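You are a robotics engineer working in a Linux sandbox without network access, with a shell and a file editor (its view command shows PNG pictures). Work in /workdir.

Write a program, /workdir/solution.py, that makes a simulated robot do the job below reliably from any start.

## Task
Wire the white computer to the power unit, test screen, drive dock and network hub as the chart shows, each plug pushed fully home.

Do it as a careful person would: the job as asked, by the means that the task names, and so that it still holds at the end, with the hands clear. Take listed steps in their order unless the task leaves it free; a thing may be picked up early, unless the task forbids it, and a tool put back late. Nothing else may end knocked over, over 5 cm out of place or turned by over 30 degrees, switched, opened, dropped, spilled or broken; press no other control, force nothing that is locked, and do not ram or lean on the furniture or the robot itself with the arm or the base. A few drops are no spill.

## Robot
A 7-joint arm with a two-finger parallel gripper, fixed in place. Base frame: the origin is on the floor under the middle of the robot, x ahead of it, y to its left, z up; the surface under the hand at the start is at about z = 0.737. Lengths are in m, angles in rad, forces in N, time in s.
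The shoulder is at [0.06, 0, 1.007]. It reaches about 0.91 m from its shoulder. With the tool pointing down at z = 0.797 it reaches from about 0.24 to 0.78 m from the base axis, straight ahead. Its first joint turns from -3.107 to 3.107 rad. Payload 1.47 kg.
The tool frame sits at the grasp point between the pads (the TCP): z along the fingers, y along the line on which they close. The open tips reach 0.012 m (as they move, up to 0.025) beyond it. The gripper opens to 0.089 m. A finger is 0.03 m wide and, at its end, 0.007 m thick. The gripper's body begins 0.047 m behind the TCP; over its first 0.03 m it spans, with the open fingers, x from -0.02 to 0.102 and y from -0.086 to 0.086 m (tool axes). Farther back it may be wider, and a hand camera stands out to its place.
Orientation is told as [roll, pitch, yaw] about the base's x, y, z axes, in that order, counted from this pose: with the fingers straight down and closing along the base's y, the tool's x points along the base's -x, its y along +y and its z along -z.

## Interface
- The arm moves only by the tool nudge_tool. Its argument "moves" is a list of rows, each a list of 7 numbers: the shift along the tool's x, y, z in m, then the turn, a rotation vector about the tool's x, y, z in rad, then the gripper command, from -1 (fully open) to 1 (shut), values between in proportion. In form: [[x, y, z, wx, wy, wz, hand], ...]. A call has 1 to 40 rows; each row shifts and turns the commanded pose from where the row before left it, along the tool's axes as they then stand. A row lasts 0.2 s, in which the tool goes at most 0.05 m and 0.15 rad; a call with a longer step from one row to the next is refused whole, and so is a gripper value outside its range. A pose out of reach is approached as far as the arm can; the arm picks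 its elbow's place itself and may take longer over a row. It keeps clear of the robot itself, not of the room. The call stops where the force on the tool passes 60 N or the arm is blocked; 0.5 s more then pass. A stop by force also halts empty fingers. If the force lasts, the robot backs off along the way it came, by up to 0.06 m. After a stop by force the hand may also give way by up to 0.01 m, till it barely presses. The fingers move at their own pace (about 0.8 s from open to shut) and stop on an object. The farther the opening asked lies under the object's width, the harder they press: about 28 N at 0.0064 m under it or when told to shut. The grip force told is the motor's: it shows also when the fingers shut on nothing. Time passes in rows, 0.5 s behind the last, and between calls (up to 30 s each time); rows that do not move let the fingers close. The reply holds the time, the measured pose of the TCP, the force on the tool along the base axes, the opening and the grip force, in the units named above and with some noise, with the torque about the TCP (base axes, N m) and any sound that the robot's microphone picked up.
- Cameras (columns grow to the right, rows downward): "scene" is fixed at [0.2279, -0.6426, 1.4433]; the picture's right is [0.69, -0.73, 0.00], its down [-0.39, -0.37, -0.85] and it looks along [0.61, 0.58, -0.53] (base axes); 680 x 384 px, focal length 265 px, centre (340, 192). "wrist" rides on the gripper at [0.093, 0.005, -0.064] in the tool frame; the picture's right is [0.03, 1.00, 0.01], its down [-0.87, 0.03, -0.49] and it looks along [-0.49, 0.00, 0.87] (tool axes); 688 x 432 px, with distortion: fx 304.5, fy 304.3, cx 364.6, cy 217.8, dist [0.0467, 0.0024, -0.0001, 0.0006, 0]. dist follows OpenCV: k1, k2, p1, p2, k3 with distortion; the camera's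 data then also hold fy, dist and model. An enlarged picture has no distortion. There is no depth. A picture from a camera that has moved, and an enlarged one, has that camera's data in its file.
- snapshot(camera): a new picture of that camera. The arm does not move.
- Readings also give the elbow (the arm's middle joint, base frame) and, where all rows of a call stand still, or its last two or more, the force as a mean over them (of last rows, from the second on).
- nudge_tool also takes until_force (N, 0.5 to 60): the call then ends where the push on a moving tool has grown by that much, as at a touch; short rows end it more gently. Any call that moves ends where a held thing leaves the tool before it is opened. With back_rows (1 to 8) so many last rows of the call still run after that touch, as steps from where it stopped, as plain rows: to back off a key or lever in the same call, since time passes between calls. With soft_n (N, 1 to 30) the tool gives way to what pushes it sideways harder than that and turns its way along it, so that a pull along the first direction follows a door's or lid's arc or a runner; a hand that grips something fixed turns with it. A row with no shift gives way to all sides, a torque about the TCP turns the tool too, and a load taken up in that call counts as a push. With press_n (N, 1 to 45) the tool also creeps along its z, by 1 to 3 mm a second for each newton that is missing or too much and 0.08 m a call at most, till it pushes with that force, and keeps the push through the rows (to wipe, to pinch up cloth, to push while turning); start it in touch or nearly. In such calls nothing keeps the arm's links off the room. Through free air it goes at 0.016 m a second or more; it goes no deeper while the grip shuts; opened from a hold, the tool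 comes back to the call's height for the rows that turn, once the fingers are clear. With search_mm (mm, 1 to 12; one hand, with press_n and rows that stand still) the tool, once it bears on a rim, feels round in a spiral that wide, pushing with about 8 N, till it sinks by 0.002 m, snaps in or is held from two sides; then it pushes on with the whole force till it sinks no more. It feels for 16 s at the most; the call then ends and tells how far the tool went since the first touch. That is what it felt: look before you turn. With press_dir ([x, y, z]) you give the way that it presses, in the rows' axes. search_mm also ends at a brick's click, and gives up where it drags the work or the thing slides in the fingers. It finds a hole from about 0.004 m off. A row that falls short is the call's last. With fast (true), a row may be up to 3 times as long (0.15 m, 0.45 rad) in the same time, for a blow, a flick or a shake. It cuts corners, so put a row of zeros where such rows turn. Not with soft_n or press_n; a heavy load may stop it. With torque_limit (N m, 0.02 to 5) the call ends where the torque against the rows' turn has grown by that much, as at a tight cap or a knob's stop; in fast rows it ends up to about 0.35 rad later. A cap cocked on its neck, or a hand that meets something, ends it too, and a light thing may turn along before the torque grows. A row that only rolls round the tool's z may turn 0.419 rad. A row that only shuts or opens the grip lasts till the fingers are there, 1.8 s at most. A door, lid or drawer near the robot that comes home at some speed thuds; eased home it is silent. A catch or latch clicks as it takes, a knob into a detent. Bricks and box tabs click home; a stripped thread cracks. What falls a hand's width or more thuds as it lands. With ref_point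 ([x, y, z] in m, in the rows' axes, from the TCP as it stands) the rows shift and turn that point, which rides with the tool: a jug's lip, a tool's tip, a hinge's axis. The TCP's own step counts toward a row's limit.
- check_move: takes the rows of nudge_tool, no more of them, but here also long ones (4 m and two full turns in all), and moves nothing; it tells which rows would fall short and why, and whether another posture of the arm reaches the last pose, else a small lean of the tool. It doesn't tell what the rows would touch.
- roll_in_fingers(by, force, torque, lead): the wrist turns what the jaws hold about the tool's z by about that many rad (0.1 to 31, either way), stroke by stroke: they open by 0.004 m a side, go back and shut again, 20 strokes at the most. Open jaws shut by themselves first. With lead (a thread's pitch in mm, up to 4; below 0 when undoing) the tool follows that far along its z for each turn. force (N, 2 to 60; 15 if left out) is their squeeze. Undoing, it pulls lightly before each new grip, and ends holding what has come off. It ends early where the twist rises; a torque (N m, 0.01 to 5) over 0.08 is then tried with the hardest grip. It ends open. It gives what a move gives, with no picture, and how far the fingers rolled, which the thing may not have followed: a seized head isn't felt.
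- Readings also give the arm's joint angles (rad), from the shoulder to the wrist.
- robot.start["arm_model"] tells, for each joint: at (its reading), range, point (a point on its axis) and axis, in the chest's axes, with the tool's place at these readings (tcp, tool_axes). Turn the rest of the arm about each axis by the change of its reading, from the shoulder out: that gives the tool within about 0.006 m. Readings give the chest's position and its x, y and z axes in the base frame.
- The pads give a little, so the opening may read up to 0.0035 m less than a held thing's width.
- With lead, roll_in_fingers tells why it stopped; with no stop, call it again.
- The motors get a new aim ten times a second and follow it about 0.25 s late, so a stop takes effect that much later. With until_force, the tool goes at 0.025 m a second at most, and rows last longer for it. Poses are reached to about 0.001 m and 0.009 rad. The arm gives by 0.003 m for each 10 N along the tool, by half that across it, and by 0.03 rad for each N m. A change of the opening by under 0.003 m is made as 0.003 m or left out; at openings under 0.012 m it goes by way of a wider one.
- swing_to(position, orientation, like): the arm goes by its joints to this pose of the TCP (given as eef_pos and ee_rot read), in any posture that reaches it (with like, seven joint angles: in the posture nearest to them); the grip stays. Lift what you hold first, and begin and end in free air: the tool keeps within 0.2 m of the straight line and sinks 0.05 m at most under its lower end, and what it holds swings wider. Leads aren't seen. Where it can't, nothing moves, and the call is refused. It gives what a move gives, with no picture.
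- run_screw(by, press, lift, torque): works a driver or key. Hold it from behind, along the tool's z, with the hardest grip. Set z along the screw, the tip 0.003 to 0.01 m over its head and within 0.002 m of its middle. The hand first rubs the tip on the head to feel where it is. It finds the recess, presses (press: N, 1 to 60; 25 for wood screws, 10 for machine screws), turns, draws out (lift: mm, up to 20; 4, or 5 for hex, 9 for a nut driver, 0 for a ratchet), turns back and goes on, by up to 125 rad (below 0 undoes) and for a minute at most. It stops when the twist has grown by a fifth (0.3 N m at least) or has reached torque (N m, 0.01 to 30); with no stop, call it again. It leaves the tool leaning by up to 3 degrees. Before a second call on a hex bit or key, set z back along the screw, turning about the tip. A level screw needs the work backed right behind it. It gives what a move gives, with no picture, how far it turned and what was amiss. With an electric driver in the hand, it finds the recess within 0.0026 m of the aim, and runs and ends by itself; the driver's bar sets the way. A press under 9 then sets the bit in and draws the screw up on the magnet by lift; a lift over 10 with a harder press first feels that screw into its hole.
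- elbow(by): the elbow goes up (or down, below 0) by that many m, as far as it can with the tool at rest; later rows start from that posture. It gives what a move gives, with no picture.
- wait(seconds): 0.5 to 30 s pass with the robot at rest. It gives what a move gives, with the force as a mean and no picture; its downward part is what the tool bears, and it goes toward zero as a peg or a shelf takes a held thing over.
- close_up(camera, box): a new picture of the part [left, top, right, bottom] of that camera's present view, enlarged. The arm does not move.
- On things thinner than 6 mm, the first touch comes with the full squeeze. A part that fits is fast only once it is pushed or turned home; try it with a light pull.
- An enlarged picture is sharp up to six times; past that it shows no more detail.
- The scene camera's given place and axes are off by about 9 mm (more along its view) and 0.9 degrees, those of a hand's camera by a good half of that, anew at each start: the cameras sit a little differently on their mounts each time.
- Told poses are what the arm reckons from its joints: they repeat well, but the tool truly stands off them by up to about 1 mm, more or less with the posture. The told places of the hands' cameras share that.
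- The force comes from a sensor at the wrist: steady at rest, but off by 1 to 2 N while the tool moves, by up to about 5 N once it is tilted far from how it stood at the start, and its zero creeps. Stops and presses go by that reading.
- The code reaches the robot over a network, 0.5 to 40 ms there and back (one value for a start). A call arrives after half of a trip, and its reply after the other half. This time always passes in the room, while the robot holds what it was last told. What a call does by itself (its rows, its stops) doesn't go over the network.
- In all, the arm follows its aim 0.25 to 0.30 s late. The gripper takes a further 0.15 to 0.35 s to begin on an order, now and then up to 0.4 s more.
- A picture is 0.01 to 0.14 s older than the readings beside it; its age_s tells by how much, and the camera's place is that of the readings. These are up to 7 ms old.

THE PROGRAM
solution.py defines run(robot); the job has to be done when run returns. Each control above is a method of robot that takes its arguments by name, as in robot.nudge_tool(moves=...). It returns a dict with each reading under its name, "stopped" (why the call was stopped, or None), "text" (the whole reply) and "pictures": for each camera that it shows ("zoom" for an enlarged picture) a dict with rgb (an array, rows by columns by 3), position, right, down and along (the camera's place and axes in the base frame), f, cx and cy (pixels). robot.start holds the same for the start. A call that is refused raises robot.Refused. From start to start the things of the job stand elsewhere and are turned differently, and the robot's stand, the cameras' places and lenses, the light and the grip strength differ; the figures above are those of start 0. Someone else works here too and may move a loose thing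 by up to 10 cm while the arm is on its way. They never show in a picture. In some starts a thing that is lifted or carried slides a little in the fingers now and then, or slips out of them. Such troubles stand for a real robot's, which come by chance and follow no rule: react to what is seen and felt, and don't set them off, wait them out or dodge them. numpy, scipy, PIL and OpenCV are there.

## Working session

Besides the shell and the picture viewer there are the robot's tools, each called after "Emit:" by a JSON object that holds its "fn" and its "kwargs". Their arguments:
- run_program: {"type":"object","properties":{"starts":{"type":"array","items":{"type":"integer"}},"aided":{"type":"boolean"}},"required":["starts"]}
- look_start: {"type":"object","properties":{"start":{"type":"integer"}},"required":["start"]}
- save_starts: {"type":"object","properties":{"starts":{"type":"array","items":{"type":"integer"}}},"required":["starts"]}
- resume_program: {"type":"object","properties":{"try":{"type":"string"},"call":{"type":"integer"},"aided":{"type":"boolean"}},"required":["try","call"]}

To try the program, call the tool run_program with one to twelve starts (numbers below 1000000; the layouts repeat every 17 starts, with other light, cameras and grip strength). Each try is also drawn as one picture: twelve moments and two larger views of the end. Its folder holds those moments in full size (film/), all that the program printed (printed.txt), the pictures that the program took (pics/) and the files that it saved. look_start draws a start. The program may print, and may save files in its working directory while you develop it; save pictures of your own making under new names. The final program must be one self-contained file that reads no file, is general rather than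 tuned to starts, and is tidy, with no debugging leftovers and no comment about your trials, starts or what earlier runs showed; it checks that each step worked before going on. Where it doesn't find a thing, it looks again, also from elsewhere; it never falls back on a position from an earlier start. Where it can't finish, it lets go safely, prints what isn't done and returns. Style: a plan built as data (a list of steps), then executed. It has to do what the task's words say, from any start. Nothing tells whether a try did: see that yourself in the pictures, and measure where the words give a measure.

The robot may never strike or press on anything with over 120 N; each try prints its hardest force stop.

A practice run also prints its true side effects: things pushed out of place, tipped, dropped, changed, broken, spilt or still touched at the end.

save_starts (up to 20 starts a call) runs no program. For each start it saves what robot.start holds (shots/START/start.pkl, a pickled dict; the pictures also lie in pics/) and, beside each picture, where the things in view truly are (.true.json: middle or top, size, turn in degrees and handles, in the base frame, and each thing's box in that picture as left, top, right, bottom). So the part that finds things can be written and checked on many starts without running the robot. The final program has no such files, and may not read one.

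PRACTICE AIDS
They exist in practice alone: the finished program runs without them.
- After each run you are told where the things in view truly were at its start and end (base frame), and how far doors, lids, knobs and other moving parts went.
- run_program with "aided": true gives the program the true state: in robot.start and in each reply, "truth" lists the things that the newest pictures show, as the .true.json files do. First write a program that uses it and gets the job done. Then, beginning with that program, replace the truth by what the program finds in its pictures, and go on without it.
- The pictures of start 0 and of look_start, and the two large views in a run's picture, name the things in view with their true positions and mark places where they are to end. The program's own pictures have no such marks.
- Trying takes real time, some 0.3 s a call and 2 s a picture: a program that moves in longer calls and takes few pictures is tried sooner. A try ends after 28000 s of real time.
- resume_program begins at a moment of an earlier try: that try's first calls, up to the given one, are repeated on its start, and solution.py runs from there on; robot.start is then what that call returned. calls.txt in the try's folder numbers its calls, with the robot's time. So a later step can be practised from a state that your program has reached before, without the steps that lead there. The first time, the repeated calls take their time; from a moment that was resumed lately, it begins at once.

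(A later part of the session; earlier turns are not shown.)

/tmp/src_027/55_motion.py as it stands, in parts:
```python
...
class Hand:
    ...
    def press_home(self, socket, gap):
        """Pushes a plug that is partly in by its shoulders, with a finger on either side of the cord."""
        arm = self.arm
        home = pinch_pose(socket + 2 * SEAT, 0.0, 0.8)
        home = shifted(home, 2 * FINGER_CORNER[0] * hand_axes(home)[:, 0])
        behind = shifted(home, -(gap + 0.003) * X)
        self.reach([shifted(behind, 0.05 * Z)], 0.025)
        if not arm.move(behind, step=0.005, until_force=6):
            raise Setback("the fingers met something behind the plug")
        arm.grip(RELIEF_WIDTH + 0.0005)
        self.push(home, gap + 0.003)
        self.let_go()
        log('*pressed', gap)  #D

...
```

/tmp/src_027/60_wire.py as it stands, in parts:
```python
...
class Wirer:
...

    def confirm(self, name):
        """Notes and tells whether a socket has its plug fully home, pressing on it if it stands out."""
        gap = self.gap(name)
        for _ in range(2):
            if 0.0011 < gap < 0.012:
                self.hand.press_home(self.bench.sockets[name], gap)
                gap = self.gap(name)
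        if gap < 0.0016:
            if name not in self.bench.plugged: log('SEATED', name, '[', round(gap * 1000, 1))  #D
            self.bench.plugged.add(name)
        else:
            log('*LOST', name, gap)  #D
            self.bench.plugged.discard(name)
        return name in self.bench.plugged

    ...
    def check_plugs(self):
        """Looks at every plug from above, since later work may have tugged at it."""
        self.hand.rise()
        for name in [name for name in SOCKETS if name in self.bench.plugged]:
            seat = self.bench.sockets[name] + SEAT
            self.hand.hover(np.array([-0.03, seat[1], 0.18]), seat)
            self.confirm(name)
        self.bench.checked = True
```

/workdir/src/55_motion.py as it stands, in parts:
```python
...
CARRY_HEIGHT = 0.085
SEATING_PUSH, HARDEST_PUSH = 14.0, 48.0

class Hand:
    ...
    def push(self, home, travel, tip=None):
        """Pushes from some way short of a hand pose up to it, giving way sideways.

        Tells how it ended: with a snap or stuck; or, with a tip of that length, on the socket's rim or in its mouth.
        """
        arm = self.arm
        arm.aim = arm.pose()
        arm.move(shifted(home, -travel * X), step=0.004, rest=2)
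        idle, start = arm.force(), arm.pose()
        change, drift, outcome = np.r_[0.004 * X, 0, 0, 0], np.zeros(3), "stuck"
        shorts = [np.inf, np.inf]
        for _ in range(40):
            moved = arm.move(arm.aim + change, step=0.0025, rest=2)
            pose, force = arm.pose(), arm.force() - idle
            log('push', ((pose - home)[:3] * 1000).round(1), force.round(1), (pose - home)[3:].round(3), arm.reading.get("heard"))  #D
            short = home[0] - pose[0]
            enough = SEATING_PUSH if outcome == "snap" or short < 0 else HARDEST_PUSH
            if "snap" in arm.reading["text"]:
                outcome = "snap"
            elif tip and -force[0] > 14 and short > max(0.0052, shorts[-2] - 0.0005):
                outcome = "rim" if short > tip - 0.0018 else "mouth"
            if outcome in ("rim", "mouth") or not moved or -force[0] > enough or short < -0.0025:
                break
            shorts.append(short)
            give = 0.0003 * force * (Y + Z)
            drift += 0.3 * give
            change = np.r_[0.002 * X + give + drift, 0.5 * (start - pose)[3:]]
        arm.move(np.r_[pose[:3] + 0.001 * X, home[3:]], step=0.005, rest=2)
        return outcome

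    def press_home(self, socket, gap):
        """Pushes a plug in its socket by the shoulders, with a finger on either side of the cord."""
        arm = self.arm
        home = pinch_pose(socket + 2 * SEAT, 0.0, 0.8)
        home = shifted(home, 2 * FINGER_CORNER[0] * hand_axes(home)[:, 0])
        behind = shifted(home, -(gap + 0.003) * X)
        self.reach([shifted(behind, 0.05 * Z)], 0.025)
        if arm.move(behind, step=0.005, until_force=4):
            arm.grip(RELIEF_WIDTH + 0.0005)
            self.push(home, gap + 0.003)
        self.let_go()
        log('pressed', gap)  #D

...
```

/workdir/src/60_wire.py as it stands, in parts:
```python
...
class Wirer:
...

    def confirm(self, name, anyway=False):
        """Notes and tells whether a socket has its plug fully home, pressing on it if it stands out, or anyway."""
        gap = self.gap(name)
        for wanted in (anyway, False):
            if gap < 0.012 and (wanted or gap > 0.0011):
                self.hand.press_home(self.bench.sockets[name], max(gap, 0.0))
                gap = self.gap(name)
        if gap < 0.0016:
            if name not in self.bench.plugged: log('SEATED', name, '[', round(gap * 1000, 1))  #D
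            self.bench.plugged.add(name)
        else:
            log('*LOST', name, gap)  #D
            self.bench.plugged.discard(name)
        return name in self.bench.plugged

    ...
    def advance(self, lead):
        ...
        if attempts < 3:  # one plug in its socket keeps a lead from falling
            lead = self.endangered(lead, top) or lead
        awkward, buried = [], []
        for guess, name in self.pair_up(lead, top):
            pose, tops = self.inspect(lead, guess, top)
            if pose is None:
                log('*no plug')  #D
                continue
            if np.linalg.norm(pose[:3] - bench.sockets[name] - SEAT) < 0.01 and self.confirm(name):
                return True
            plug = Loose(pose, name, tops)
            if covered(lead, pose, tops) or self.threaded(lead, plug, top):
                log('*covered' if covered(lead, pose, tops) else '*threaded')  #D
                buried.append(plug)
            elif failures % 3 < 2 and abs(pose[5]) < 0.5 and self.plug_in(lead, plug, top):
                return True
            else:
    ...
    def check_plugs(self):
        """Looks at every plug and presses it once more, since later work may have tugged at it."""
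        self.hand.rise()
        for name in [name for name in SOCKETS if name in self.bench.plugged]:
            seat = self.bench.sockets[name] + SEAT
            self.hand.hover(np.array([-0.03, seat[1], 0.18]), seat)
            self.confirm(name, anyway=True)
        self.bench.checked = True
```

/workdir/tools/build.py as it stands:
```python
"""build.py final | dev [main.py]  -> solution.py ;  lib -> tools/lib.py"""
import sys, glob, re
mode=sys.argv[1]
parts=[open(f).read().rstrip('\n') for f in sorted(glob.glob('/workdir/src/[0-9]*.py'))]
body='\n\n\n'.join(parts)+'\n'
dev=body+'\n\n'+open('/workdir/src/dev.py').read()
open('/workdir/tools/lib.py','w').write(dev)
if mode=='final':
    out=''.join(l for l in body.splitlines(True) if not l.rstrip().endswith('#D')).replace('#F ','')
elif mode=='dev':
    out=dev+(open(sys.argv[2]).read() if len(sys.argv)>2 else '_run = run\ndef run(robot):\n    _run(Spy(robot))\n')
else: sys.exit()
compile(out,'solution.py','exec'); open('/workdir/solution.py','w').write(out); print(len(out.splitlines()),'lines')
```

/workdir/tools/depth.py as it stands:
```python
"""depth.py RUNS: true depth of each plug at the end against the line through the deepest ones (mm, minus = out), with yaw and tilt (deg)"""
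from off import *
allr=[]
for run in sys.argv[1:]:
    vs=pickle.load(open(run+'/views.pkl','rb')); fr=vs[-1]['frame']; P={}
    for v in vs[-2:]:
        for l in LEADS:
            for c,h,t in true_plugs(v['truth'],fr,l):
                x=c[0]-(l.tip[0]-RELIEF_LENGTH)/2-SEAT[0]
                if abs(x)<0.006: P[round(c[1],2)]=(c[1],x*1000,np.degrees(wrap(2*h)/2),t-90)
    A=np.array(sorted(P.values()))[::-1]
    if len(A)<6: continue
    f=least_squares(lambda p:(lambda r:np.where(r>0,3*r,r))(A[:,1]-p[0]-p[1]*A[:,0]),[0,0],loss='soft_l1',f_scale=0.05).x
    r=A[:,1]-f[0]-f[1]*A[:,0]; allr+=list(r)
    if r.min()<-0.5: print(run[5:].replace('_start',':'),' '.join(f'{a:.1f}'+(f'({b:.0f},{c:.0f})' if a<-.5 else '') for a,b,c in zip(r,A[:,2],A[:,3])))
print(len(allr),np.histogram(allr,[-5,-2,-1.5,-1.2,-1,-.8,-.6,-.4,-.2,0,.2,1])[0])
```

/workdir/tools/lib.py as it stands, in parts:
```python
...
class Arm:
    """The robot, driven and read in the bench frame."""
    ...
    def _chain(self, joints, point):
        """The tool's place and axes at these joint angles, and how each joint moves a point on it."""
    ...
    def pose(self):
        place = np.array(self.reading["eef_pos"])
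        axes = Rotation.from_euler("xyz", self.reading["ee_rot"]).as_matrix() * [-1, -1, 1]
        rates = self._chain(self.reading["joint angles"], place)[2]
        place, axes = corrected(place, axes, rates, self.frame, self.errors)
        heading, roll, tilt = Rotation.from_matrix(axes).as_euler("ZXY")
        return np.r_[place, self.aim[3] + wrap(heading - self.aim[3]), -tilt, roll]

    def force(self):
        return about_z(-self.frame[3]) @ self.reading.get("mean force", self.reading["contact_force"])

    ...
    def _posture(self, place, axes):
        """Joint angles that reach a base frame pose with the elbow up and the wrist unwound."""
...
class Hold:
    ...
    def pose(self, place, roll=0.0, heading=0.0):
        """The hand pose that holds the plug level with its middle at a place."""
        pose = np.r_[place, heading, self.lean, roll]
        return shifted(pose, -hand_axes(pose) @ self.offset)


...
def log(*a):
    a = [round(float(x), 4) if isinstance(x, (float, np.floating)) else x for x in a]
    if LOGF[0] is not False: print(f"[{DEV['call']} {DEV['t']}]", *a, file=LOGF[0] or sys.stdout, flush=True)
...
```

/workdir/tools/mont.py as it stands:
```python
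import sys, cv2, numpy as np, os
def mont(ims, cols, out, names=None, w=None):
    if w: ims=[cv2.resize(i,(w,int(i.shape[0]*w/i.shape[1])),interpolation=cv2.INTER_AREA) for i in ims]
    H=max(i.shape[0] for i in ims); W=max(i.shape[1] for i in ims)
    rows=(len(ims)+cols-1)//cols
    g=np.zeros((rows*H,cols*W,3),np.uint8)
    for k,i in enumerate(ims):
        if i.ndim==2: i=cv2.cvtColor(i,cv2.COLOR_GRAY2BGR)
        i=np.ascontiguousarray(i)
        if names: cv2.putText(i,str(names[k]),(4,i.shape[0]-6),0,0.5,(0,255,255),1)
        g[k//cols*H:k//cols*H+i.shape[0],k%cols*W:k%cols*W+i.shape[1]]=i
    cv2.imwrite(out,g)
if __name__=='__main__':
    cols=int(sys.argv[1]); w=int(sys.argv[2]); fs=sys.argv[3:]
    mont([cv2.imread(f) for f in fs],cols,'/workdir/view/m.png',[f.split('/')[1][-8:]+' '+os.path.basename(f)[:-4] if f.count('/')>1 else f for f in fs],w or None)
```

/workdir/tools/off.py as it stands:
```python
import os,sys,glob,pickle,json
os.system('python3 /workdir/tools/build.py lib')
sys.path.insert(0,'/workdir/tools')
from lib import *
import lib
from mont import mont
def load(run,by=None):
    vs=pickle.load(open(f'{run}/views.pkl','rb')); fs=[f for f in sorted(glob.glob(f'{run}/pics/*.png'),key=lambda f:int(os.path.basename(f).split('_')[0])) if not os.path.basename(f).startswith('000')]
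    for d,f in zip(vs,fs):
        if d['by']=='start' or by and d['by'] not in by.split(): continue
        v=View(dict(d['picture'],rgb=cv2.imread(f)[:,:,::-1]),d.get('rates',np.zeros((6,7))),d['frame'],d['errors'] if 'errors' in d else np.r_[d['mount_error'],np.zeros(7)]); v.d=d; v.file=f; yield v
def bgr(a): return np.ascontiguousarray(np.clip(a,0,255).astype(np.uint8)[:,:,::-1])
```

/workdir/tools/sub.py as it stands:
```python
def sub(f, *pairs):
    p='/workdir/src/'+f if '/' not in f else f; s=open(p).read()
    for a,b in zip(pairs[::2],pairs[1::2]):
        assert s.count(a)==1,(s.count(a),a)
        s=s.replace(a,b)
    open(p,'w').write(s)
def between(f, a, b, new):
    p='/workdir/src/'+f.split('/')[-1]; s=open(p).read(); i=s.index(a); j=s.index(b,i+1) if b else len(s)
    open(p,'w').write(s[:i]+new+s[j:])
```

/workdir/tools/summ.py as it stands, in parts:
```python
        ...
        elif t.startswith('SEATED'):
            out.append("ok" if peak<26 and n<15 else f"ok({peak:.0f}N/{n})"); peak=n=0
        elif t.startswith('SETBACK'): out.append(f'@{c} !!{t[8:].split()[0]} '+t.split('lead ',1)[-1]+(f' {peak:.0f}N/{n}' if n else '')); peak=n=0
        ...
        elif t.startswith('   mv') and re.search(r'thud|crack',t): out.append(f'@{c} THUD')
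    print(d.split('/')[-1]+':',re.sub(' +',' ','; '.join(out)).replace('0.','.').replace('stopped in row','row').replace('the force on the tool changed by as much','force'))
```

Emit:
{"fn": "run_program", "kwargs": {"starts": [1703,1713,1711,12,25,1716,1717,32], "aided": true}}

```text
start 1703: the program ran to its end; ended at 882 s after 626 calls; force stops 0; side effects: none; picture: runs/028_start1703/film.png
truly, at the start (base frame, m): black lead middle [0.552, 0.272, 0.739]; black plug middle [0.463, 0.441, 0.742], turned 54.0 degrees; black plug middle [0.551, 0.083, 0.742], turned 161.0 degrees; yellow lead middle [0.503, 0.177, 0.739]; yellow plug middle [0.463, 0.36, 0.742], turned 31.0 degrees; yellow plug middle [0.436, 0.013, 0.742], turned 134.0 degrees; white lead middle [0.514, 0.427, 0.74]; white plug middle [0.495, 0.589, 0.741], turned 12.0 degrees; white plug middle [0.523, 0.265, 0.742], turned 177.0 degrees; blue lead middle [0.612, 0.143, 0.739]; blue plug middle [0.587, 0.3, 0.741], turned 11.0 degrees; blue plug middle [0.604, -0.013, 0.741], turned 168.0 degrees; cream top shell middle [0.483, -0.365, 0.741], turned -116.0 degrees; blue circuit board middle [0.661, -0.307, 0.756], turned -117.0 degrees; rib rest middle [0.66, -0.31, 0.741], turned -117.0 degrees
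truly, at the end (base frame, m): black lead middle [0.555, 0.444, 0.751]; black plug middle [0.647, 0.559, 0.771], turned -93.0 degrees; black plug middle [0.635, 0.331, 0.771], turned -92.0 degrees; yellow lead middle [0.53, 0.051, 0.756]; yellow plug middle [0.627, 0.147, 0.772], turned -92.0 degrees; yellow plug middle [0.616, -0.065, 0.772], turned -93.0 degrees; white lead middle [0.56, 0.382, 0.757]; white plug middle [0.641, 0.439, 0.772], turned -93.0 degrees; white plug middle [0.632, 0.287, 0.771], turned -93.0 degrees; blue lead middle [0.544, 0.136, 0.758]; blue plug middle [0.627, 0.193, 0.771], turned -93.0 degrees; blue plug middle [0.62, 0.058, 0.771], turned -93.0 degrees
All eight plugs are home.

start 1713: the program ran to its end; ended at 815 s after 599 calls; force stops 0; side effects: none; picture: runs/028_start1713/film.png
truly, at the start (base frame, m): black lead middle [0.425, 0.292, 0.747]; black plug middle [0.331, 0.465, 0.747], turned 26.0 degrees; black plug middle [0.463, 0.108, 0.747], turned 172.0 degrees; yellow lead middle [0.476, 0.215, 0.745]; yellow plug middle [0.436, 0.399, 0.748], turned -11.0 degrees; yellow plug middle [0.523, 0.028, 0.748], turned -170.0 degrees; white lead middle [0.383, 0.402, 0.744]; white plug middle [0.376, 0.566, 0.747], turned 3.0 degrees; white plug middle [0.39, 0.237, 0.747], turned -177.0 degrees; blue lead middle [0.485, 0.086, 0.746]; blue plug middle [0.536, 0.236, 0.747], turned -19.0 degrees; blue plug middle [0.468, -0.07, 0.746], turned -168.0 degrees; wiring chart middle [0.781, 0.229, 0.875], turned -95.0 degrees
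truly, at the end (base frame, m): black lead middle [0.429, 0.465, 0.759]; black plug middle [0.51, 0.581, 0.777], turned -85.0 degrees; black plug middle [0.527, 0.353, 0.777], turned -86.0 degrees; yellow lead middle [0.458, 0.061, 0.763]; yellow plug middle [0.542, 0.171, 0.777], turned -88.0 degrees; yellow plug middle [0.558, -0.042, 0.777], turned -86.0 degrees; white lead middle [0.442, 0.385, 0.767]; white plug middle [0.519, 0.461, 0.777], turned -85.0 degrees; white plug middle [0.53, 0.309, 0.777], turned -86.0 degrees; blue lead middle [0.461, 0.148, 0.764]; blue plug middle [0.537, 0.216, 0.777], turned -86.0 degrees; blue plug middle [0.546, 0.079, 0.777], turned -84.0 degrees
All eight plugs are home.

start 1711: the program ran to its end; ended at 731 s after 512 calls; force stops 0; side effects: none; picture: runs/028_start1711/film.png
truly, at the start (base frame, m): black lead middle [0.433, 0.282, 0.748]; black plug middle [0.403, 0.479, 0.751], turned 9.0 degrees; black plug middle [0.464, 0.084, 0.751], turned -171.0 degrees; yellow lead middle [0.416, 0.16, 0.748]; yellow plug middle [0.384, 0.351, 0.751], turned 21.0 degrees; yellow plug middle [0.377, -0.025, 0.751], turned 156.0 degrees; white lead middle [0.53, 0.279, 0.748]; white plug middle [0.507, 0.442, 0.75], turned 5.0 degrees; white plug middle [0.542, 0.115, 0.75], turned -177.0 degrees; blue lead middle [0.518, 0.047, 0.747]; blue plug middle [0.492, 0.198, 0.75], turned 24.0 degrees; blue plug middle [0.46, -0.087, 0.75], turned 137.0 degrees
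truly, at the end (base frame, m): black lead middle [0.479, 0.372, 0.763]; black plug middle [0.569, 0.483, 0.78], turned -88.0 degrees; black plug middle [0.57, 0.255, 0.78], turned -90.0 degrees; yellow lead middle [0.482, -0.033, 0.767]; yellow plug middle [0.573, 0.07, 0.781], turned -87.0 degrees; yellow plug middle [0.575, -0.142, 0.781], turned -89.0 degrees; white lead middle [0.488, 0.289, 0.764]; white plug middle [0.57, 0.363, 0.78], turned -90.0 degrees; white plug middle [0.571, 0.211, 0.78], turned -90.0 degrees; blue lead middle [0.491, 0.054, 0.768]; blue plug middle [0.571, 0.117, 0.78], turned -90.0 degrees; blue plug middle [0.572, -0.019, 0.78], turned -89.0 degrees
All eight plugs are home.

start 12: the program ran to its end; ended at 712 s after 518 calls; force stops 0; side effects: none; picture: runs/028_start12/film.png
truly, at the start (base frame, m): black lead middle [0.387, 0.296, 0.74]; black plug middle [0.402, 0.489, 0.743], turned -17.0 degrees; black plug middle [0.396, 0.097, 0.743], turned 179.0 degrees; yellow lead middle [0.392, 0.232, 0.744]; yellow plug middle [0.41, 0.419, 0.744], turned -19.0 degrees; yellow plug middle [0.438, 0.044, 0.744], turned -161.0 degrees; white lead middle [0.503, 0.306, 0.74]; white plug middle [0.511, 0.47, 0.743], turned -4.0 degrees; white plug middle [0.512, 0.144, 0.743], turned -160.0 degrees; blue lead middle [0.48, 0.125, 0.74]; blue plug middle [0.456, 0.282, 0.742], turned 9.0 degrees; blue plug middle [0.5, -0.033, 0.742], turned -176.0 degrees
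truly, at the end (base frame, m): black lead middle [0.517, 0.417, 0.755]; black plug middle [0.614, 0.52, 0.773], turned -91.0 degrees; black plug middle [0.599, 0.293, 0.772], turned -94.0 degrees; yellow lead middle [0.492, 0.013, 0.76]; yellow plug middle [0.59, 0.109, 0.773], turned -92.0 degrees; yellow plug middle [0.577, -0.104, 0.773], turned -91.0 degrees; white lead middle [0.522, 0.337, 0.756]; white plug middle [0.607, 0.401, 0.773], turned -94.0 degrees; white plug middle [0.597, 0.249, 0.773], turned -94.0 degrees; blue lead middle [0.506, 0.099, 0.761]; blue plug middle [0.591, 0.155, 0.773], turned -92.0 degrees; blue plug middle [0.583, 0.02, 0.773], turned -94.0 degrees
All eight plugs are home.

start 25: the program ran to its end; ended at 713 s after 515 calls; force stops 0; side effects: none; picture: runs/028_start25/film.png
truly, at the start (base frame, m): black lead middle [0.531, 0.292, 0.75]; black plug middle [0.57, 0.482, 0.753], turned -21.0 degrees; black plug middle [0.522, 0.095, 0.753], turned -179.0 degrees; yellow lead middle [0.361, 0.233, 0.747]; yellow plug middle [0.42, 0.408, 0.754], turned -42.0 degrees; yellow plug middle [0.378, 0.041, 0.754], turned -160.0 degrees; white lead middle [0.479, 0.394, 0.75]; white plug middle [0.52, 0.545, 0.753], turned -25.0 degrees; white plug middle [0.501, 0.235, 0.753], turned -162.0 degrees; blue lead middle [0.585, 0.087, 0.75]; blue plug middle [0.588, 0.246, 0.752], turned 5.0 degrees; blue plug middle [0.562, -0.071, 0.752], turned 169.0 degrees
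truly, at the end (base frame, m): black lead middle [0.551, 0.457, 0.766]; black plug middle [0.647, 0.555, 0.783], turned -94.0 degrees; black plug middle [0.629, 0.328, 0.783], turned -95.0 degrees; yellow lead middle [0.516, 0.047, 0.77]; yellow plug middle [0.616, 0.143, 0.783], turned -92.0 degrees; yellow plug middle [0.6, -0.069, 0.783], turned -92.0 degrees; white lead middle [0.55, 0.372, 0.773]; white plug middle [0.637, 0.435, 0.783], turned -94.0 degrees; white plug middle [0.626, 0.283, 0.783], turned -94.0 degrees; blue lead middle [0.533, 0.136, 0.771]; blue plug middle [0.618, 0.19, 0.783], turned -95.0 degrees; blue plug middle [0.608, 0.055, 0.783], turned -96.0 degrees
All eight plugs are home.

start 1716: the program ran to its end; ended at 713 s after 509 calls; force stops 0; side effects: none; picture: runs/028_start1716/film.png
truly, at the start (base frame, m): black lead middle [0.419, 0.364, 0.74]; black plug middle [0.28, 0.494, 0.741], turned 59.0 degrees; black plug middle [0.438, 0.196, 0.742], turned 154.0 degrees; yellow lead middle [0.455, 0.202, 0.739]; yellow plug middle [0.5, 0.379, 0.742], turned -15.0 degrees; yellow plug middle [0.437, 0.01, 0.742], turned 175.0 degrees; white lead middle [0.507, 0.392, 0.738]; white plug middle [0.48, 0.553, 0.741], turned 13.0 degrees; white plug middle [0.499, 0.23, 0.741], turned 169.0 degrees; blue lead middle [0.575, 0.142, 0.738]; blue plug middle [0.557, 0.3, 0.74], turned 4.0 degrees; blue plug middle [0.602, -0.015, 0.74], turned -170.0 degrees
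truly, at the end (base frame, m): black lead middle [0.42, 0.5, 0.757]; black plug middle [0.479, 0.629, 0.771], turned -75.0 degrees; black plug middle [0.538, 0.408, 0.771], turned -75.0 degrees; yellow lead middle [0.526, 0.116, 0.758]; yellow plug middle [0.587, 0.23, 0.771], turned -73.0 degrees; yellow plug middle [0.642, 0.025, 0.771], turned -75.0 degrees; white lead middle [0.449, 0.425, 0.758]; white plug middle [0.51, 0.513, 0.771], turned -75.0 degrees; white plug middle [0.549, 0.366, 0.771], turned -75.0 degrees; blue lead middle [0.511, 0.194, 0.758]; blue plug middle [0.573, 0.275, 0.771], turned -75.0 degrees; blue plug middle [0.608, 0.143, 0.771], turned -74.0 degrees
All eight plugs are home.

start 1717: the program ran to its end; ended at 766 s after 533 calls; force stops 0; side effects: none; picture: runs/028_start1717/film.png
truly, at the start (base frame, m): black lead middle [0.477, 0.216, 0.74]; black plug middle [0.587, 0.369, 0.743], turned -43.0 degrees; black plug middle [0.443, 0.026, 0.743], turned -176.0 degrees; yellow lead middle [0.598, 0.096, 0.74]; yellow plug middle [0.649, 0.278, 0.744], turned -32.0 degrees; yellow plug middle [0.569, -0.097, 0.743], turned 165.0 degrees; white lead middle [0.621, 0.245, 0.74]; white plug middle [0.61, 0.409, 0.742], turned 4.0 degrees; white plug middle [0.634, 0.081, 0.742], turned -175.0 degrees; blue lead middle [0.577, 0.086, 0.74]; blue plug middle [0.561, 0.238, 0.742], turned 24.0 degrees; blue plug middle [0.508, -0.042, 0.742], turned 123.0 degrees
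truly, at the end (base frame, m): black lead middle [0.622, 0.377, 0.755]; black plug middle [0.73, 0.462, 0.773], turned -101.0 degrees; black plug middle [0.686, 0.24, 0.773], turned -104.0 degrees; yellow lead middle [0.545, -0.018, 0.757]; yellow plug middle [0.651, 0.059, 0.773], turned -103.0 degrees; yellow plug middle [0.609, -0.151, 0.773], turned -99.0 degrees; white lead middle [0.619, 0.267, 0.753]; white plug middle [0.706, 0.346, 0.772], turned -103.0 degrees; white plug middle [0.677, 0.196, 0.772], turned -102.0 degrees; blue lead middle [0.567, 0.058, 0.76]; blue plug middle [0.658, 0.104, 0.773], turned -101.0 degrees; blue plug middle [0.631, -0.03, 0.773], turned -100.0 degrees
All eight plugs are home.

start 32: the program ran to its end; ended at 675 s after 492 calls; force stops 0; side effects: none; picture: runs/028_start32/film.png
truly, at the start (base frame, m): black lead middle [0.494, 0.222, 0.747]; black plug middle [0.53, 0.394, 0.75], turned -44.0 degrees; black plug middle [0.507, 0.031, 0.75], turned 172.0 degrees; yellow lead middle [0.422, -0.002, 0.747]; yellow plug middle [0.464, 0.186, 0.75], turned -17.0 degrees; yellow plug middle [0.469, -0.175, 0.75], turned -127.0 degrees; white lead middle [0.584, 0.138, 0.747]; white plug middle [0.563, 0.3, 0.749], turned 19.0 degrees; white plug middle [0.595, -0.026, 0.749], turned -174.0 degrees; blue lead middle [0.56, -0.026, 0.747]; blue plug middle [0.563, 0.134, 0.749], turned -1.0 degrees; blue plug middle [0.557, -0.185, 0.749], turned 179.0 degrees
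truly, at the end (base frame, m): black lead middle [0.557, 0.346, 0.76]; black plug middle [0.646, 0.456, 0.779], turned -89.0 degrees; black plug middle [0.646, 0.227, 0.779], turned -89.0 degrees; yellow lead middle [0.556, -0.055, 0.766]; yellow plug middle [0.647, 0.044, 0.78], turned -91.0 degrees; yellow plug middle [0.647, -0.169, 0.78], turned -90.0 degrees; white lead middle [0.565, 0.264, 0.762]; white plug middle [0.646, 0.336, 0.779], turned -90.0 degrees; white plug middle [0.645, 0.184, 0.78], turned -90.0 degrees; blue lead middle [0.564, 0.028, 0.767]; blue plug middle [0.645, 0.09, 0.779], turned -90.0 degrees; blue plug middle [0.645, -0.046, 0.78], turned -89.0 degrees
All eight plugs are home.
```

```bash
cd /workdir && python3 tools/summ.py runs/028_* | cut -c1-800; tools/py tools/depth.py runs/028_*
```

```text
028_start12: ok; @76 high ; ok; @117 high ; @127 STOP carry:row 5: the held thing left the tool; the command; @127 !!white the lead was caught or lost on the way; ok; ok; ok; ok; ok; ok
028_start1703: @56 no grasp; @58 rake bla [-.19 .19 2.56] [-. .07] [.99 .03]; @73 high ; ok; ok; ok; @200 roll .832; @202 rake whi [-.14 .04 -1.7 ] [ .03 -. ] [-.13 .03]; @221 high .2; ok; @260 no grasp; @268 covered; @270 slide blu [-.03 -.25 -1.74] [-.08 .05] [. .7]; @278 rub caught; @294 no grasp; @298 covered; @300 rake blu [-.06 -.23 -1.77] [-.04 .02] [-.2 .7]; @302 STOP rake:row 10: force; ok; @354 covered; @355 drag blu 4 [-.11 . ] [-.04 -.06]; @373 high ; ok; ok; ok
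028_start1711: ok; @77 high ; ok; ok; @158 high ; ok; ok; @237 covered; @238 drag blu 4 [-.13 -. ] [-.03 -.06]; @242 STOP draw_out:row 6: force; @260 high -.05; ok; ok; ok
028_start1713: ok; ok; ok; ok; ok; ok; @280 no grasp; @284 threaded; @286 slide yel [-.04 -.23 -1.48] [-.06 -.03] [-.5 .03]; @310 no grasp; @314 threaded; @316 rake yel [-.04 -.23 -1.5 ] [-.06 -.03] [.07 .7 ]; @318 STOP rake:row 11: force; @323 refused; @362 no grasp; @366 threaded; @371 rake yel [-.07 -.24 -1.56] [-.04 -.02] [.01 .7 ]; @373 STOP rake:row 12: force; ok; ok
028_start1716: ok; ok; @115 no grasp; ok; ok; @200 no grasp; @204 no grasp; @206 rake blu [-.06 -.33 -1.65] [-.04 .03] [-.08 .3 ]; ok; ok; ok; ok
028_start1717: ok; ok; @117 high ; ok; @158 no grasp; @160 slide whi [-.04 -.06 -1.25] [-.09 .01] [-.25 .03]; @183 high ; ok; ok; ok; ok; @349 roll -.8114; @350 drag yel 9 [-.09 -.07] [-.01 -.07]; @354 STOP draw_out:row 4: force; ok
028_start25: ok; ok; @116 high ; ok; ok; @195 no grasp; @199 no grasp; @201 rake blu [-.05 -.31 -1.68] [-.05 .04] [-.11 .3 ]; @203 STOP rake:row 8: force; @216 high ; ok; ok; @300 high .05; ok; ok
028_start32: @56 mouth 12.2; ok(21N/18); ok; ok; ok; ok; ok; ok; ok
028:12 -0.7(2,1) 0.1 -1.4(-1,3) -0.3 -0.4 -0.5(1,0) 0.1 -0.1
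028:1703 -0.0 0.5 -0.0 -0.5 -0.5(0,2) -0.1 -0.4 0.0
028:1711 -0.5(2,1) 0.0 -0.9(-0,2) 0.1 -0.5 -0.7(3,0) -0.3 0.0
028:1713 -0.4 0.0 -0.2 -0.1 0.0 -0.3 -1.1(2,1) 0.0
028:1717 -0.7(0,0) -1.1(-2,2) 0.0 0.1 -0.3 -0.3 -0.3 0.0
028:25 0.0 -0.4 -0.4 0.3 -0.5 -0.8(3,0) 0.0 -0.4
028:32 -0.4 0.0 0.0 -0.7(-0,0) -0.5 -0.4 -0.2 0.0
64 [ 0  0  1  2  2  4 13 12  9 19  2]
```

```bash
cd /workdir && grep -E "\] gap" runs/028_start12/log.txt | sed -E 's/ +/ /g;s/^\[([0-9]+) [0-9.]+\]/\1/;s/0\././g' | sort -s -k3,4 | cut -c1-100; n=$(grep -E "\] gap computer 19" runs/028_start12/log.txt | sed -n 2p | sed -E 's/^\[([0-9]+).*/\1/'); tools/lg runs/028_start12 $n $((n+16)) "mv push" | sed -E 's/ q .*//' | cut -c1-130
```

```text
106 gap computer 19 V [-1. -.4 -. ] .0048 1.0 TRUE[-.7 -.6 -.5] 0 92
414 gap computer 19 V [-1. -. -.] -.012 1.0 TRUE[-.8 .4 -.5] -1 92
430 gap computer 19 V [-.6 -.1 -. ] -.0031 1.0 TRUE[-.7 -.6 -1.5] -1 93
372 gap computer NET [-.1 -.7 -. ] .009 1.0 TRUE[ .6 -.8 -.5] 0 91
464 gap computer NET [-.1 -.6 -. ] .0099 1.0 TRUE[-.3 -.9 -.5] 0 91
477 gap computer NET [-.2 -.7 -. ] .0274 1.0 TRUE[-.3 -.9 -.5] 1 90
290 gap computer USB 2 [ .1 -.4 -. ] .0095 1.0 TRUE[-.1 -.8 -.5] 0 90
448 gap computer USB 2 [ . -.1 -. ] .0041 1.0 TRUE[-.1 -.8 -.5] 0 90
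462 gap computer USB 2 [-.2 -.7 -. ] .0283 1.0 TRUE[-.1 -.8 -.5] 1 90
210 gap computer VIDEO [ .3 -.5 -. ] .0005 1.0 TRUE[ .2 -.7 .5] -1 89
432 gap computer VIDEO [ .2 -.5 -. ] .0058 1.0 TRUE[ .2 -.7 -.5] 0 90
446 gap computer VIDEO [ .4 -.3 -. ] -.0001 1.0 TRUE[ .2 -.7 -.5] -1 90
251 gap dock USB [-. .1 -. ] -.0087 1.0 TRUE[. . .5] -1 90
479 gap dock USB [-.2 -.1 -. ] -.0029 1.0 TRUE[ . . -.5] -1 91
493 gap dock USB [-.1 .4 -. ] -.0155 1.0 TRUE[ . . -.5] -1 90
331 gap hub B [ . -.1 -. ] -.0071 1.0 TRUE[-.5 -.1 .5] -1 89
495 gap hub B [-.3 .2 -. ] -.0153 1.0 TRUE[-.5 -.1 -.5] -1 90
509 gap hub B [-.3 -.7 . ] .0388 1.0 TRUE[-.5 -1.1 -.5] 2 90
65 gap power 19 V [ .5 -.4 -. ] .01 1.0 TRUE[ .5 . -1.5] 0 93
379 gap power 19 V [ .5 -.5 -. ] .0153 1.0 TRUE[ .6 -1. -.5] 0 92
395 gap power 19 V [ .8 -1.2 -. ] .0459 1.0 TRUE[ .6 -1. -.5] 2 90
169 gap screen VIDEO [ .4 -.2 -. ] .0035 1.0 TRUE[ 1. -.4 .5] 0 90
397 gap screen VIDEO [ .3 . -. ] -.0062 1.0 TRUE[ 1. -.4 -.5] -1 90
412 gap screen VIDEO [ .3 -.4 -. ] .01 1.0 TRUE[ 1. -.4 -.5] 0 90
414 gap computer 19 V [-1. -. -.] -.012 1.0 TRUE[-.8 .4 -.5] -1 92
415 mv reach [-.0631 .0921 .0929 .0046 .7985 .0031] err [-.8 . .3] F [.2 .7 -.2] w .0257
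416 mv press_home [-.0627 .0919 .0427 .0035 .7983 .0031] err [-.3 -.2 .] F [.4 .8 .] w .0257
417 mv grip [-.0627 .092 .0427 .0042 .7983 .0038] err [-.3 -.1 .] F [.2 .8 -.] w .0071
419 push [-.9 .2 -.1] [-1.7 . -.] [-.005 .007 .]
420 push [-.7 .5 -.4] [-4.8 -.6 .3] [-.005 .005 -.001]
421 push [-.3 .5 -.6] [-7.7 -.8 1.1] [-.003 .004 -.001]
422 push [-.2 .4 -.7] [-10.2 -.8 1.2] [-.003 .002 -.002]
423 push [-.1 .5 -.8] [-13.3 -1.4 .9] [-. -.003 -.002]
424 push [-.1 .6 -1.] [-16.1 -1.5 2.] [-.003 -.002 .]
425 push [-. .6 -.9] [-17.7 -1. .1] [-.004 .002 -.002]
426 push [.1 .4 -1.] [-21.6 -1.1 1.2] [-.002 . -.002]
428 mv grip [-.0573 .0925 .0412 -.0064 .8003 -.0045] err [-. .1 -.5] F [-.9 1.1 -.3] w .0264
429 mv let_go [-.076 .0933 .084 -.0063 .8005 -.0045] err [-.8 .8 -.1] F [.3 .8 -.4] w .0264
429 pressed .001
430 gap computer 19 V [-.6 -.1 -.] -.0031 1.0 TRUE[-.7 -.6 -1.5] -1 93
```

```bash
cd /workdir && cat > tools/curves.py <<'E'
import re,sys
cur=[];n=0
for l in open(sys.argv[1]+'/log.txt'):
    m=re.match(r'\[(\d+) [\d.]+\] push \[([^\]]*)\] \[([^\]]*)\] \[[^\]]*\] (.*)',l)
    if m: cur.append(f"{float(m[2].split()[0]):.1f}:{-float(m[3].split()[0]):.0f}"+('S' if 'snap' in m[4] else ''))
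    m=re.match(r'\[(\d+) [\d.]+\] gap (.*?) \[([^\]]*)\] (\S+)',l)
    if m and cur:
        if re.search(sys.argv[2],m[2]): print(m[1],m[2],' '.join(cur[-9:]),'=>',m[3].split()[0],round(float(m[4]),2))
        cur=[]
E
python3 tools/curves.py runs/028_start12 .; python3 tools/curves.py runs/027_start1712 19; python3 tools/curves.py runs/027_start1711 '19|VID';  python3 tools/curves.py runs/028_start1711 '19|scr'
```

```text
65 power 19 V -7.0:9 -5.2:7 -4.7:10 -4.1:11 -3.2:13 -2.9:14 -2.8:15 -0.4:14S 0.5:16 => 0.5 0.01
106 computer 19 V -7.0:6 -6.3:8 -5.8:10 -5.2:13 -5.0:14 -4.7:16 -3.9:18 -1.4:17S -1.3:17 => -1. 0.0
169 screen VIDEO -7.4:0 -6.4:4 -5.3:6 -4.9:8 -3.9:9 -2.2:9 -0.2:9S 0.3:11 0.4:14 => 0.4 0.0
210 computer VIDEO -7.1:4 -6.3:6 -5.8:10 -5.9:12 -4.7:13 -4.5:16 -4.5:17 -1.0:16S 0.5:15 => 0.3 0.0
251 dock USB -6.7:5 -6.1:7 -5.3:8 -4.3:10 -2.4:11 -1.8:11 -0.1:12S 0.1:14 0.1:18 => -0. -0.01
290 computer USB 2 -7.9:3 -6.6:4 -5.9:8 -5.0:9 -4.1:10 -2.0:12 0.2:10S 0.2:13 0.2:17 => 0.1 0.01
331 hub B -9.4:2 -8.4:4 -6.1:3 -5.3:6 -4.3:8 -1.2:8S 0.3:6 0.2:12 0.3:15 => 0. -0.01
372 computer NET -9.2:1 -7.6:1 -6.4:4 -5.6:6 -4.7:8 -2.0:6 -0.1:7S -0.1:11 -0.0:16 => -0.1 0.01
395 power 19 V 0.2:0 0.7:3 0.9:6 0.9:7 1.0:10 1.1:11 1.1:14 1.2:16 => 0.8 0.05
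412 screen VIDEO 0.8:1 1.0:4 1.0:7 1.1:9 1.2:12 1.3:12 1.3:15 => 0.3 0.01
430 computer 19 V -0.9:2 -0.7:5 -0.3:8 -0.2:10 -0.1:13 -0.1:16 -0.0:18 0.1:22 => -0.6 -0.0
446 computer VIDEO 0.5:2 0.7:5 0.9:8 1.0:12 1.0:14 1.0:16 => 0.4 -0.0
462 computer USB 2 0.2:2 0.4:6 0.5:10 0.5:11 0.6:14 0.7:17 => -0.2 0.03
477 computer NET 0.2:2 0.4:6 0.5:8 0.6:10 0.7:14 => -0.2 0.03
493 dock USB 0.2:0 0.4:4 0.6:7 0.7:11 0.7:13 0.6:14 => -0.1 -0.02
509 hub B 0.0:1 0.3:5 0.4:9 0.5:12 0.6:14 0.6:18 => -0.3 0.04
64 power 19 V -6.0:3 -5.0:6 -4.2:7 -3.7:9 -2.0:9 -0.5:9S 0.6:10 0.6:12 0.7:16 => 0.7 0.0
103 computer 19 V -8.3:1 -6.7:2 -5.5:4 -4.8:6 -4.0:8 -1.9:8 -0.5:8S 0.2:11 0.2:14 => 0.2 -0.0
64 power 19 V -6.0:8 -5.9:9 -4.9:10 -4.7:12 -4.2:14 -3.0:14 -1.8:14 -0.1:14S -0.1:17 => -0.2 0.01
106 computer 19 V -6.9:6 -5.7:7 -5.4:9 -4.6:11 -4.4:13 -3.7:15 -2.7:17 -1.1:17 0.5:17S => 0. 0.0
150 screen VIDEO -6.7:4 -6.5:7 -5.9:9 -5.5:11 -3.5:11 -2.8:11 -2.8:14 -0.6:16S -0.5:18 => -0.3 -0.01
195 computer VIDEO -7.9:4 -5.8:5 -5.7:7 -4.8:10 -3.2:10 -3.0:12 -1.0:13S 0.3:12 0.5:15 => 0.1 -0.0
65 power 19 V -6.0:6 -4.9:8 -4.7:10 -4.1:12 -3.8:13 -3.6:16 -3.5:18 -0.9:16S 0.1:18 => 0.2 0.01
107 computer 19 V -7.1:5 -5.7:7 -5.2:10 -4.7:12 -4.2:14 -3.7:16 -3.2:18 -0.7:16S 0.5:17 => 0.2 -0.01
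147 screen VIDEO -6.4:4 -5.7:5 -5.4:8 -5.2:11 -3.6:10 -3.5:11 -3.1:15 -3.0:17 0.1:16S => 0.4 0.01
393 power 19 V 0.1:2 0.2:4 0.3:7 0.4:9 0.5:11 0.5:14 0.6:15 => 0.8 0.04
410 screen VIDEO -0.0:1 0.2:4 0.3:8 0.4:10 0.5:12 0.5:14 0.9:16 => 0.7 0.0
426 computer 19 V 0.1:1 0.4:6 0.5:8 0.6:10 0.4:14 0.4:16 => 0.7 0.0
```

```bash
cd /workdir && tools/py - <<'E'
from sub import *
W='src/60_wire.py'; M='src/55_motion.py'
sub(M,'SEATING_PUSH, HARDEST_PUSH = 14.0, 48.0','SEATING_PUSH, HARDEST_PUSH = 9.0, 52.0  # the first comes on top of what it takes to slide a plug in',
'''        shorts = [np.inf, np.inf]
''','''        shorts, peak, enough = [np.inf, np.inf], 0.0 if tip else 20.0, HARDEST_PUSH
''',
'''            short = home[0] - pose[0]
            enough = SEATING_PUSH if outcome == "snap" or short < 0 else HARDEST_PUSH
''','''            short, peak = home[0] - pose[0], max(peak, -force[0])
''',
'''            if outcome in ("rim", "mouth") or''','''            if outcome == "snap" or short < 0:
                enough = min(enough, peak + SEATING_PUSH)
            if outcome in ("rim", "mouth") or''',
'give = 0.0003 * force * (Y + Z)\n','give = 0.0003 * force * (Y + Z) * (short > 0.001)\n')
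sub(W,'''    def confirm(self, name, anyway=False):
        """Notes and tells whether a socket has its plug fully home, pressing on it if it stands out, or anyway."""
        gap = self.gap(name)
        for wanted in (anyway, False):
            if gap < 0.012 and (wanted or gap > 0.0011):
                self.hand.press_home(self.bench.sockets[name], max(gap, 0.0))
''','''    def confirm(self, name):
        """Notes and tells whether a socket has its plug fully home, pressing on it if it stands out."""
        gap = self.gap(name)
        for least in (0.0005, 0.0011):
            if least < gap < 0.012:
                self.hand.press_home(self.bench.sockets[name], gap)
''','''        """Looks at every plug and presses it once more, since later work may have tugged at it."""''','''        """Looks at every plug from above, since later work may have tugged at it."""''',
'confirm(name, anyway=True)','confirm(name)')
sub(M,"log('pressed'","log('*pressed'")
sub('tools/summ.py','peak<26 and n<15','peak<32 and n<20')
E
for r in "028_start1713 315 319" "028_start25 200 204" "028_start1703 299 303"; do set -- $r; tools/lg runs/$1 $2 $3 | sed -E 's/ w .*//' | cut -c1-120; done; YR=-0.40,-0.1 tools/py tools/tops.py 4 340 runs/028_start1713:306,358,385 runs/028_start25:191,212 runs/028_start1703:256,290,312
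```

```text
316 *rake yel [-.04 -.23 -1.5] [-.06 -.03] [.07 .7]
201 *rake blu [-.05 -.31 -1.68] [-.05 .04] [-.11 .3]
300 *rake blu [-.06 -.23 -1.77] [-.04 .02] [-.2 .7]
```

View /workdir/view/m.png

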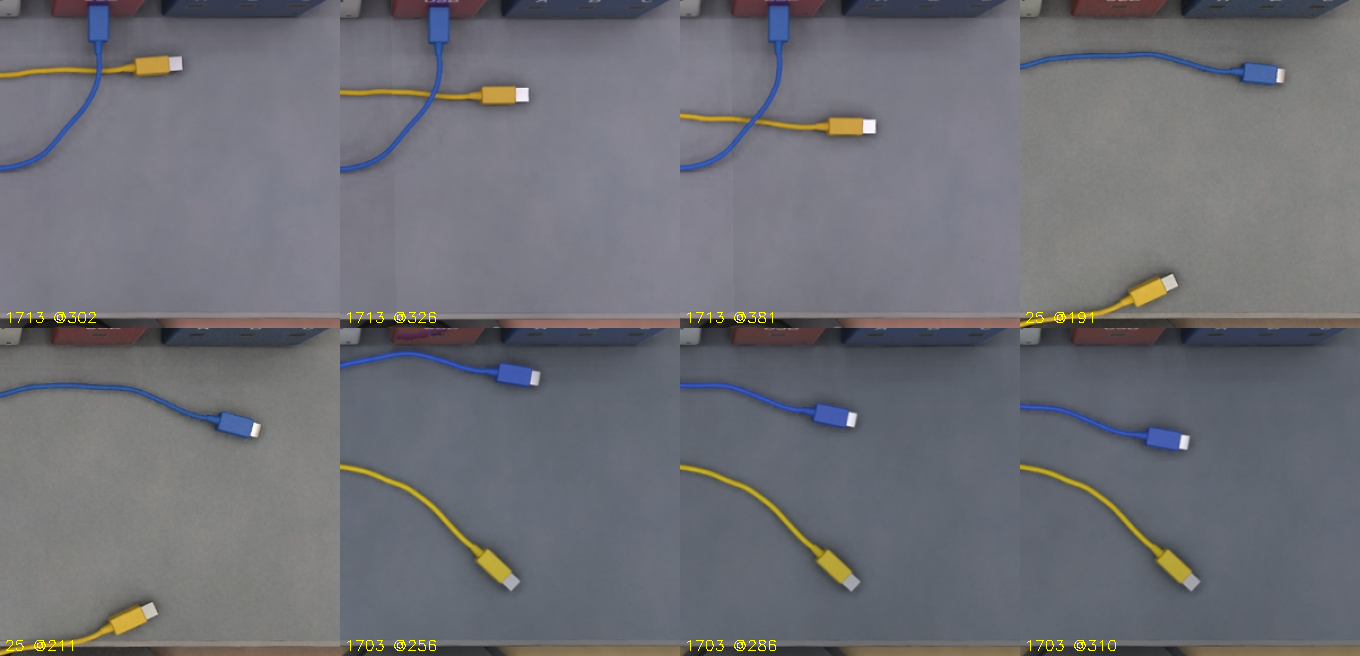

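```bash
cd /workdir && grep -h "mv rake" runs/028_start{1713,25,1703,1716}/log.txt | sed -E 's/ +/ /g;s/ w .*q \[[^]]*\]//;s/0\././g;s/stopped in//' | cut -c1-135 | awk 'NR%3!=0'; grep -h -A12 REFUSED runs/028_start1713/log.txt | sed -E 's/ +/ /g;s/0\././g' | cut -c1-210 | head -8; tools/lg runs/028_start1713 319 322 | cut -c1-200
```

```text
[317 452.3] mv rake [-.0337 -.232 .0345 .0716 .7042 .0066] err [-.8 .1 .2] F [-.7 -.1 . ] 
[318 454.9] mv rake [-.0572 -.2426 .0344 .1519 .7083 .0082] err [36.1 17.2 .1] F [-.4 . -.3] STOP  row 11: the force on the tool change
[372 492.1] mv rake [-.0581 -.2388 .0356 .0108 .696 -.0028] err [-.2 -.5 1.3] F [-.3 -.2 -.1] 
[373 495.0] mv rake [-.0835 -.2496 .0357 .1899 .699 -.0016] err [14.8 5.6 1.4] F [-.2 -.5 .1] STOP  row 12: the force on the tool chang
[202 271.9] mv rake [-.0329 -.3123 .0352 -.1056 .2985 -.001 ] err [-1.6 .2 1.4] F [ .3 -.2 . ] 
[203 274.1] mv rake [-.0487 -.3007 .0351 .0069 .3014 -.0029] err [ 33.2 -25.4 1.3] F [-.1 -. -.2] STOP  row 8: the force on the tool ch
[59 51.2] mv rake [-.2061 .1722 .0302 .9862 .0283 -.0004] err [-.4 -. -.7] F [.1 .3 . ] 
[60 56.6] mv rake [-.2061 .2397 .0303 -.2681 .0249 -.0015] err [-.3 .8 -.6] F [-. .1 -.1] 
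[203 259.8] mv rake [-.1662 .0416 .0311 -.1265 .0245 -.0009] err [ .9 -.4 .1] F [.4 . .3] 
[204 262.8] mv rake [-.1354 .0402 .0306 .2707 .0242 -.0022] err [ .9 -.4 -.4] F [.2 . . ] 
[301 416.2] mv rake [-.0537 -.234 .0335 -.2052 .7007 -.0016] err [-.9 .9 -.8] F [ .6 -.4 -.3] 
[302 418.8] mv rake [-.0737 -.2222 .0348 .0553 .7007 .0026] err [ 19.3 -12. .5] F [ .8 -.4 .8] STOP  row 10: the force on the tool chan
[207 288.0] mv rake [-.0436 -.3357 .0338 -.0796 .2975 .0006] err [-.5 .2 . ] F [ .1 .3 -.1] 
[208 292.2] mv rake [-.0845 -.309 .0331 .2648 .2988 -.0011] err [-.8 .3 -.7] F [-.1 .4 .5] 
[323 463.9] REFUSED swing_to it found no way there; nothing moved
[323 463.9] swing refused
[324 464.8] mv swing [-.1991 -.0983 .4504 -.0586 .3716 -.0039] err [.9 1.7 .4] F [-.4 -.3 -.3] w .03 q [-1.1 -.6 .9 1.6 -2.7 -1.5 3.1] 
[326 464.8] loose [(1.23, array([-.069, -.239, -1.571])), (1.13, array([-.103, .144, 1.309]))]
[327 468.3] mv hover [-.0852 -.233 .1564 .0032 .2858 -.0011] err [.3 1.2 .1] F [ .2 -.2 -.6] w .03 q [-2. -.5 1.7 2.1 -2.4 -.8 2.4] 
[329 469.9] mv hover [-.1979 -.2339 .141 .0051 .5925 -.003 ] err [.6 .3 .8] F [-.3 . .2] w .03 q [-.7 -.5 .3 2.9 -2. -.5 1.7] 
[330 469.9] inspect [-.0695 -.2384 .0066 -1.5614 .0009 . ] .8657 -.0001 TRUE[.7 .5 .4] 0 90
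[330 469.9] inspect [-.07 -.2384 .0087 -1.5615 -.0032 -.1878] .995 -.0003 TRUE[ .7 1. -1.7] 0 90
```

```bash
cd /workdir && tools/py - <<'E'
from off import *
import re
class R: start=pickle.load(open('shots/15/start.pkl','rb'))
arm=Arm(R)
for f in sorted(glob.glob('runs/02*/log.txt')):
    L=open(f).read().split('\n')
    for i,l in enumerate(L):
        if 'swing refused' in l:
            q=np.array(re.search(r'q \[([^\]]*)\]',L[i+1])[1].split(),float)
            p,a,_=arm._chain(q,np.zeros(3)); g=arm._posture(p,a)
            P=np.array([arm._chain(s,p)[0] for s in np.linspace(q,g,9)])
            print(f[5:-8],q,g.round(1),'z',(P[:,2]-.737).round(2).min(),'r',np.hypot(P[:,0],P[:,1]).round(2)[[0,2,4,6]],'dev',np.linalg.norm(P-p,axis=1).max().round(2))
E
```

```text
020_start14 [ 1.1 -1.6 -0.5  2.3 -1.3  1.9  0.7] [-0.8 -0.8 -0.   2.4  0.2  0.9 -0.4] z 0.42 r [0.42 0.35 0.33 0.36] dev 0.11
020_start14 [ 1.  -1.6 -0.5  2.3 -1.3  1.8  0.7] [-0.8 -0.8 -0.   2.4  0.3  0.9 -0.5] z 0.44 r [0.43 0.35 0.33 0.37] dev 0.12
020_start14 [ 1.1 -1.6 -0.5  2.3 -1.3  1.9  0.7] [-0.8 -0.8 -0.   2.4  0.2  0.9 -0.4] z 0.42 r [0.42 0.35 0.33 0.36] dev 0.11
020_start16 [ 1.7  0.6 -1.8  1.3 -2.4 -1.6  3. ] [ 0.7 -0.4  0.   2.  -0.1  1.3  0.5] z 0.44 r [0.47 0.66 0.72 0.66] dev 0.3
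020_start2 [-1.5 -0.7  1.   1.5 -2.3 -1.7  2.8] [ 0.5 -0.6  0.   2.  -0.1  1.3  0.4] z 0.45 r [0.42 0.55 0.51 0.5 ] dev 0.37
022_start14 [ 2.1  0.7 -2.3  1.6 -2.4 -1.7  2.8] [ 0.8 -0.7  0.   2.1 -0.1  1.4  0.5] z 0.43 r [0.37 0.61 0.7  0.61] dev 0.35
022_start14 [ 2.1  0.8 -2.1  1.4 -2.4 -1.7  3.1] [ 1.1 -0.5  0.   2.  -0.3  1.5  0.9] z 0.42 r [0.41 0.64 0.72 0.65] dev 0.33
025_start21 [-1.5 -0.5  0.9  1.6 -2.5 -1.5  2.7] [ 0.1 -0.7  0.   2.1  0.   1.3  0.1] z 0.45 r [0.41 0.56 0.54 0.5 ] dev 0.33
025_start32 [ 1.2  0.6 -2.   1.4 -2.3 -1.6  2.7] [ 0.1 -0.5  0.   2.  -0.   1.2  0.2] z 0.46 r [0.47 0.66 0.71 0.65] dev 0.3
028_start1713 [-1.1 -0.6  0.9  1.6 -2.7 -1.5  3.1] [ 0.6 -0.7  0.   2.1 -0.3  1.4  0.7] z 0.45 r [0.38 0.53 0.52 0.48] dev 0.35
```

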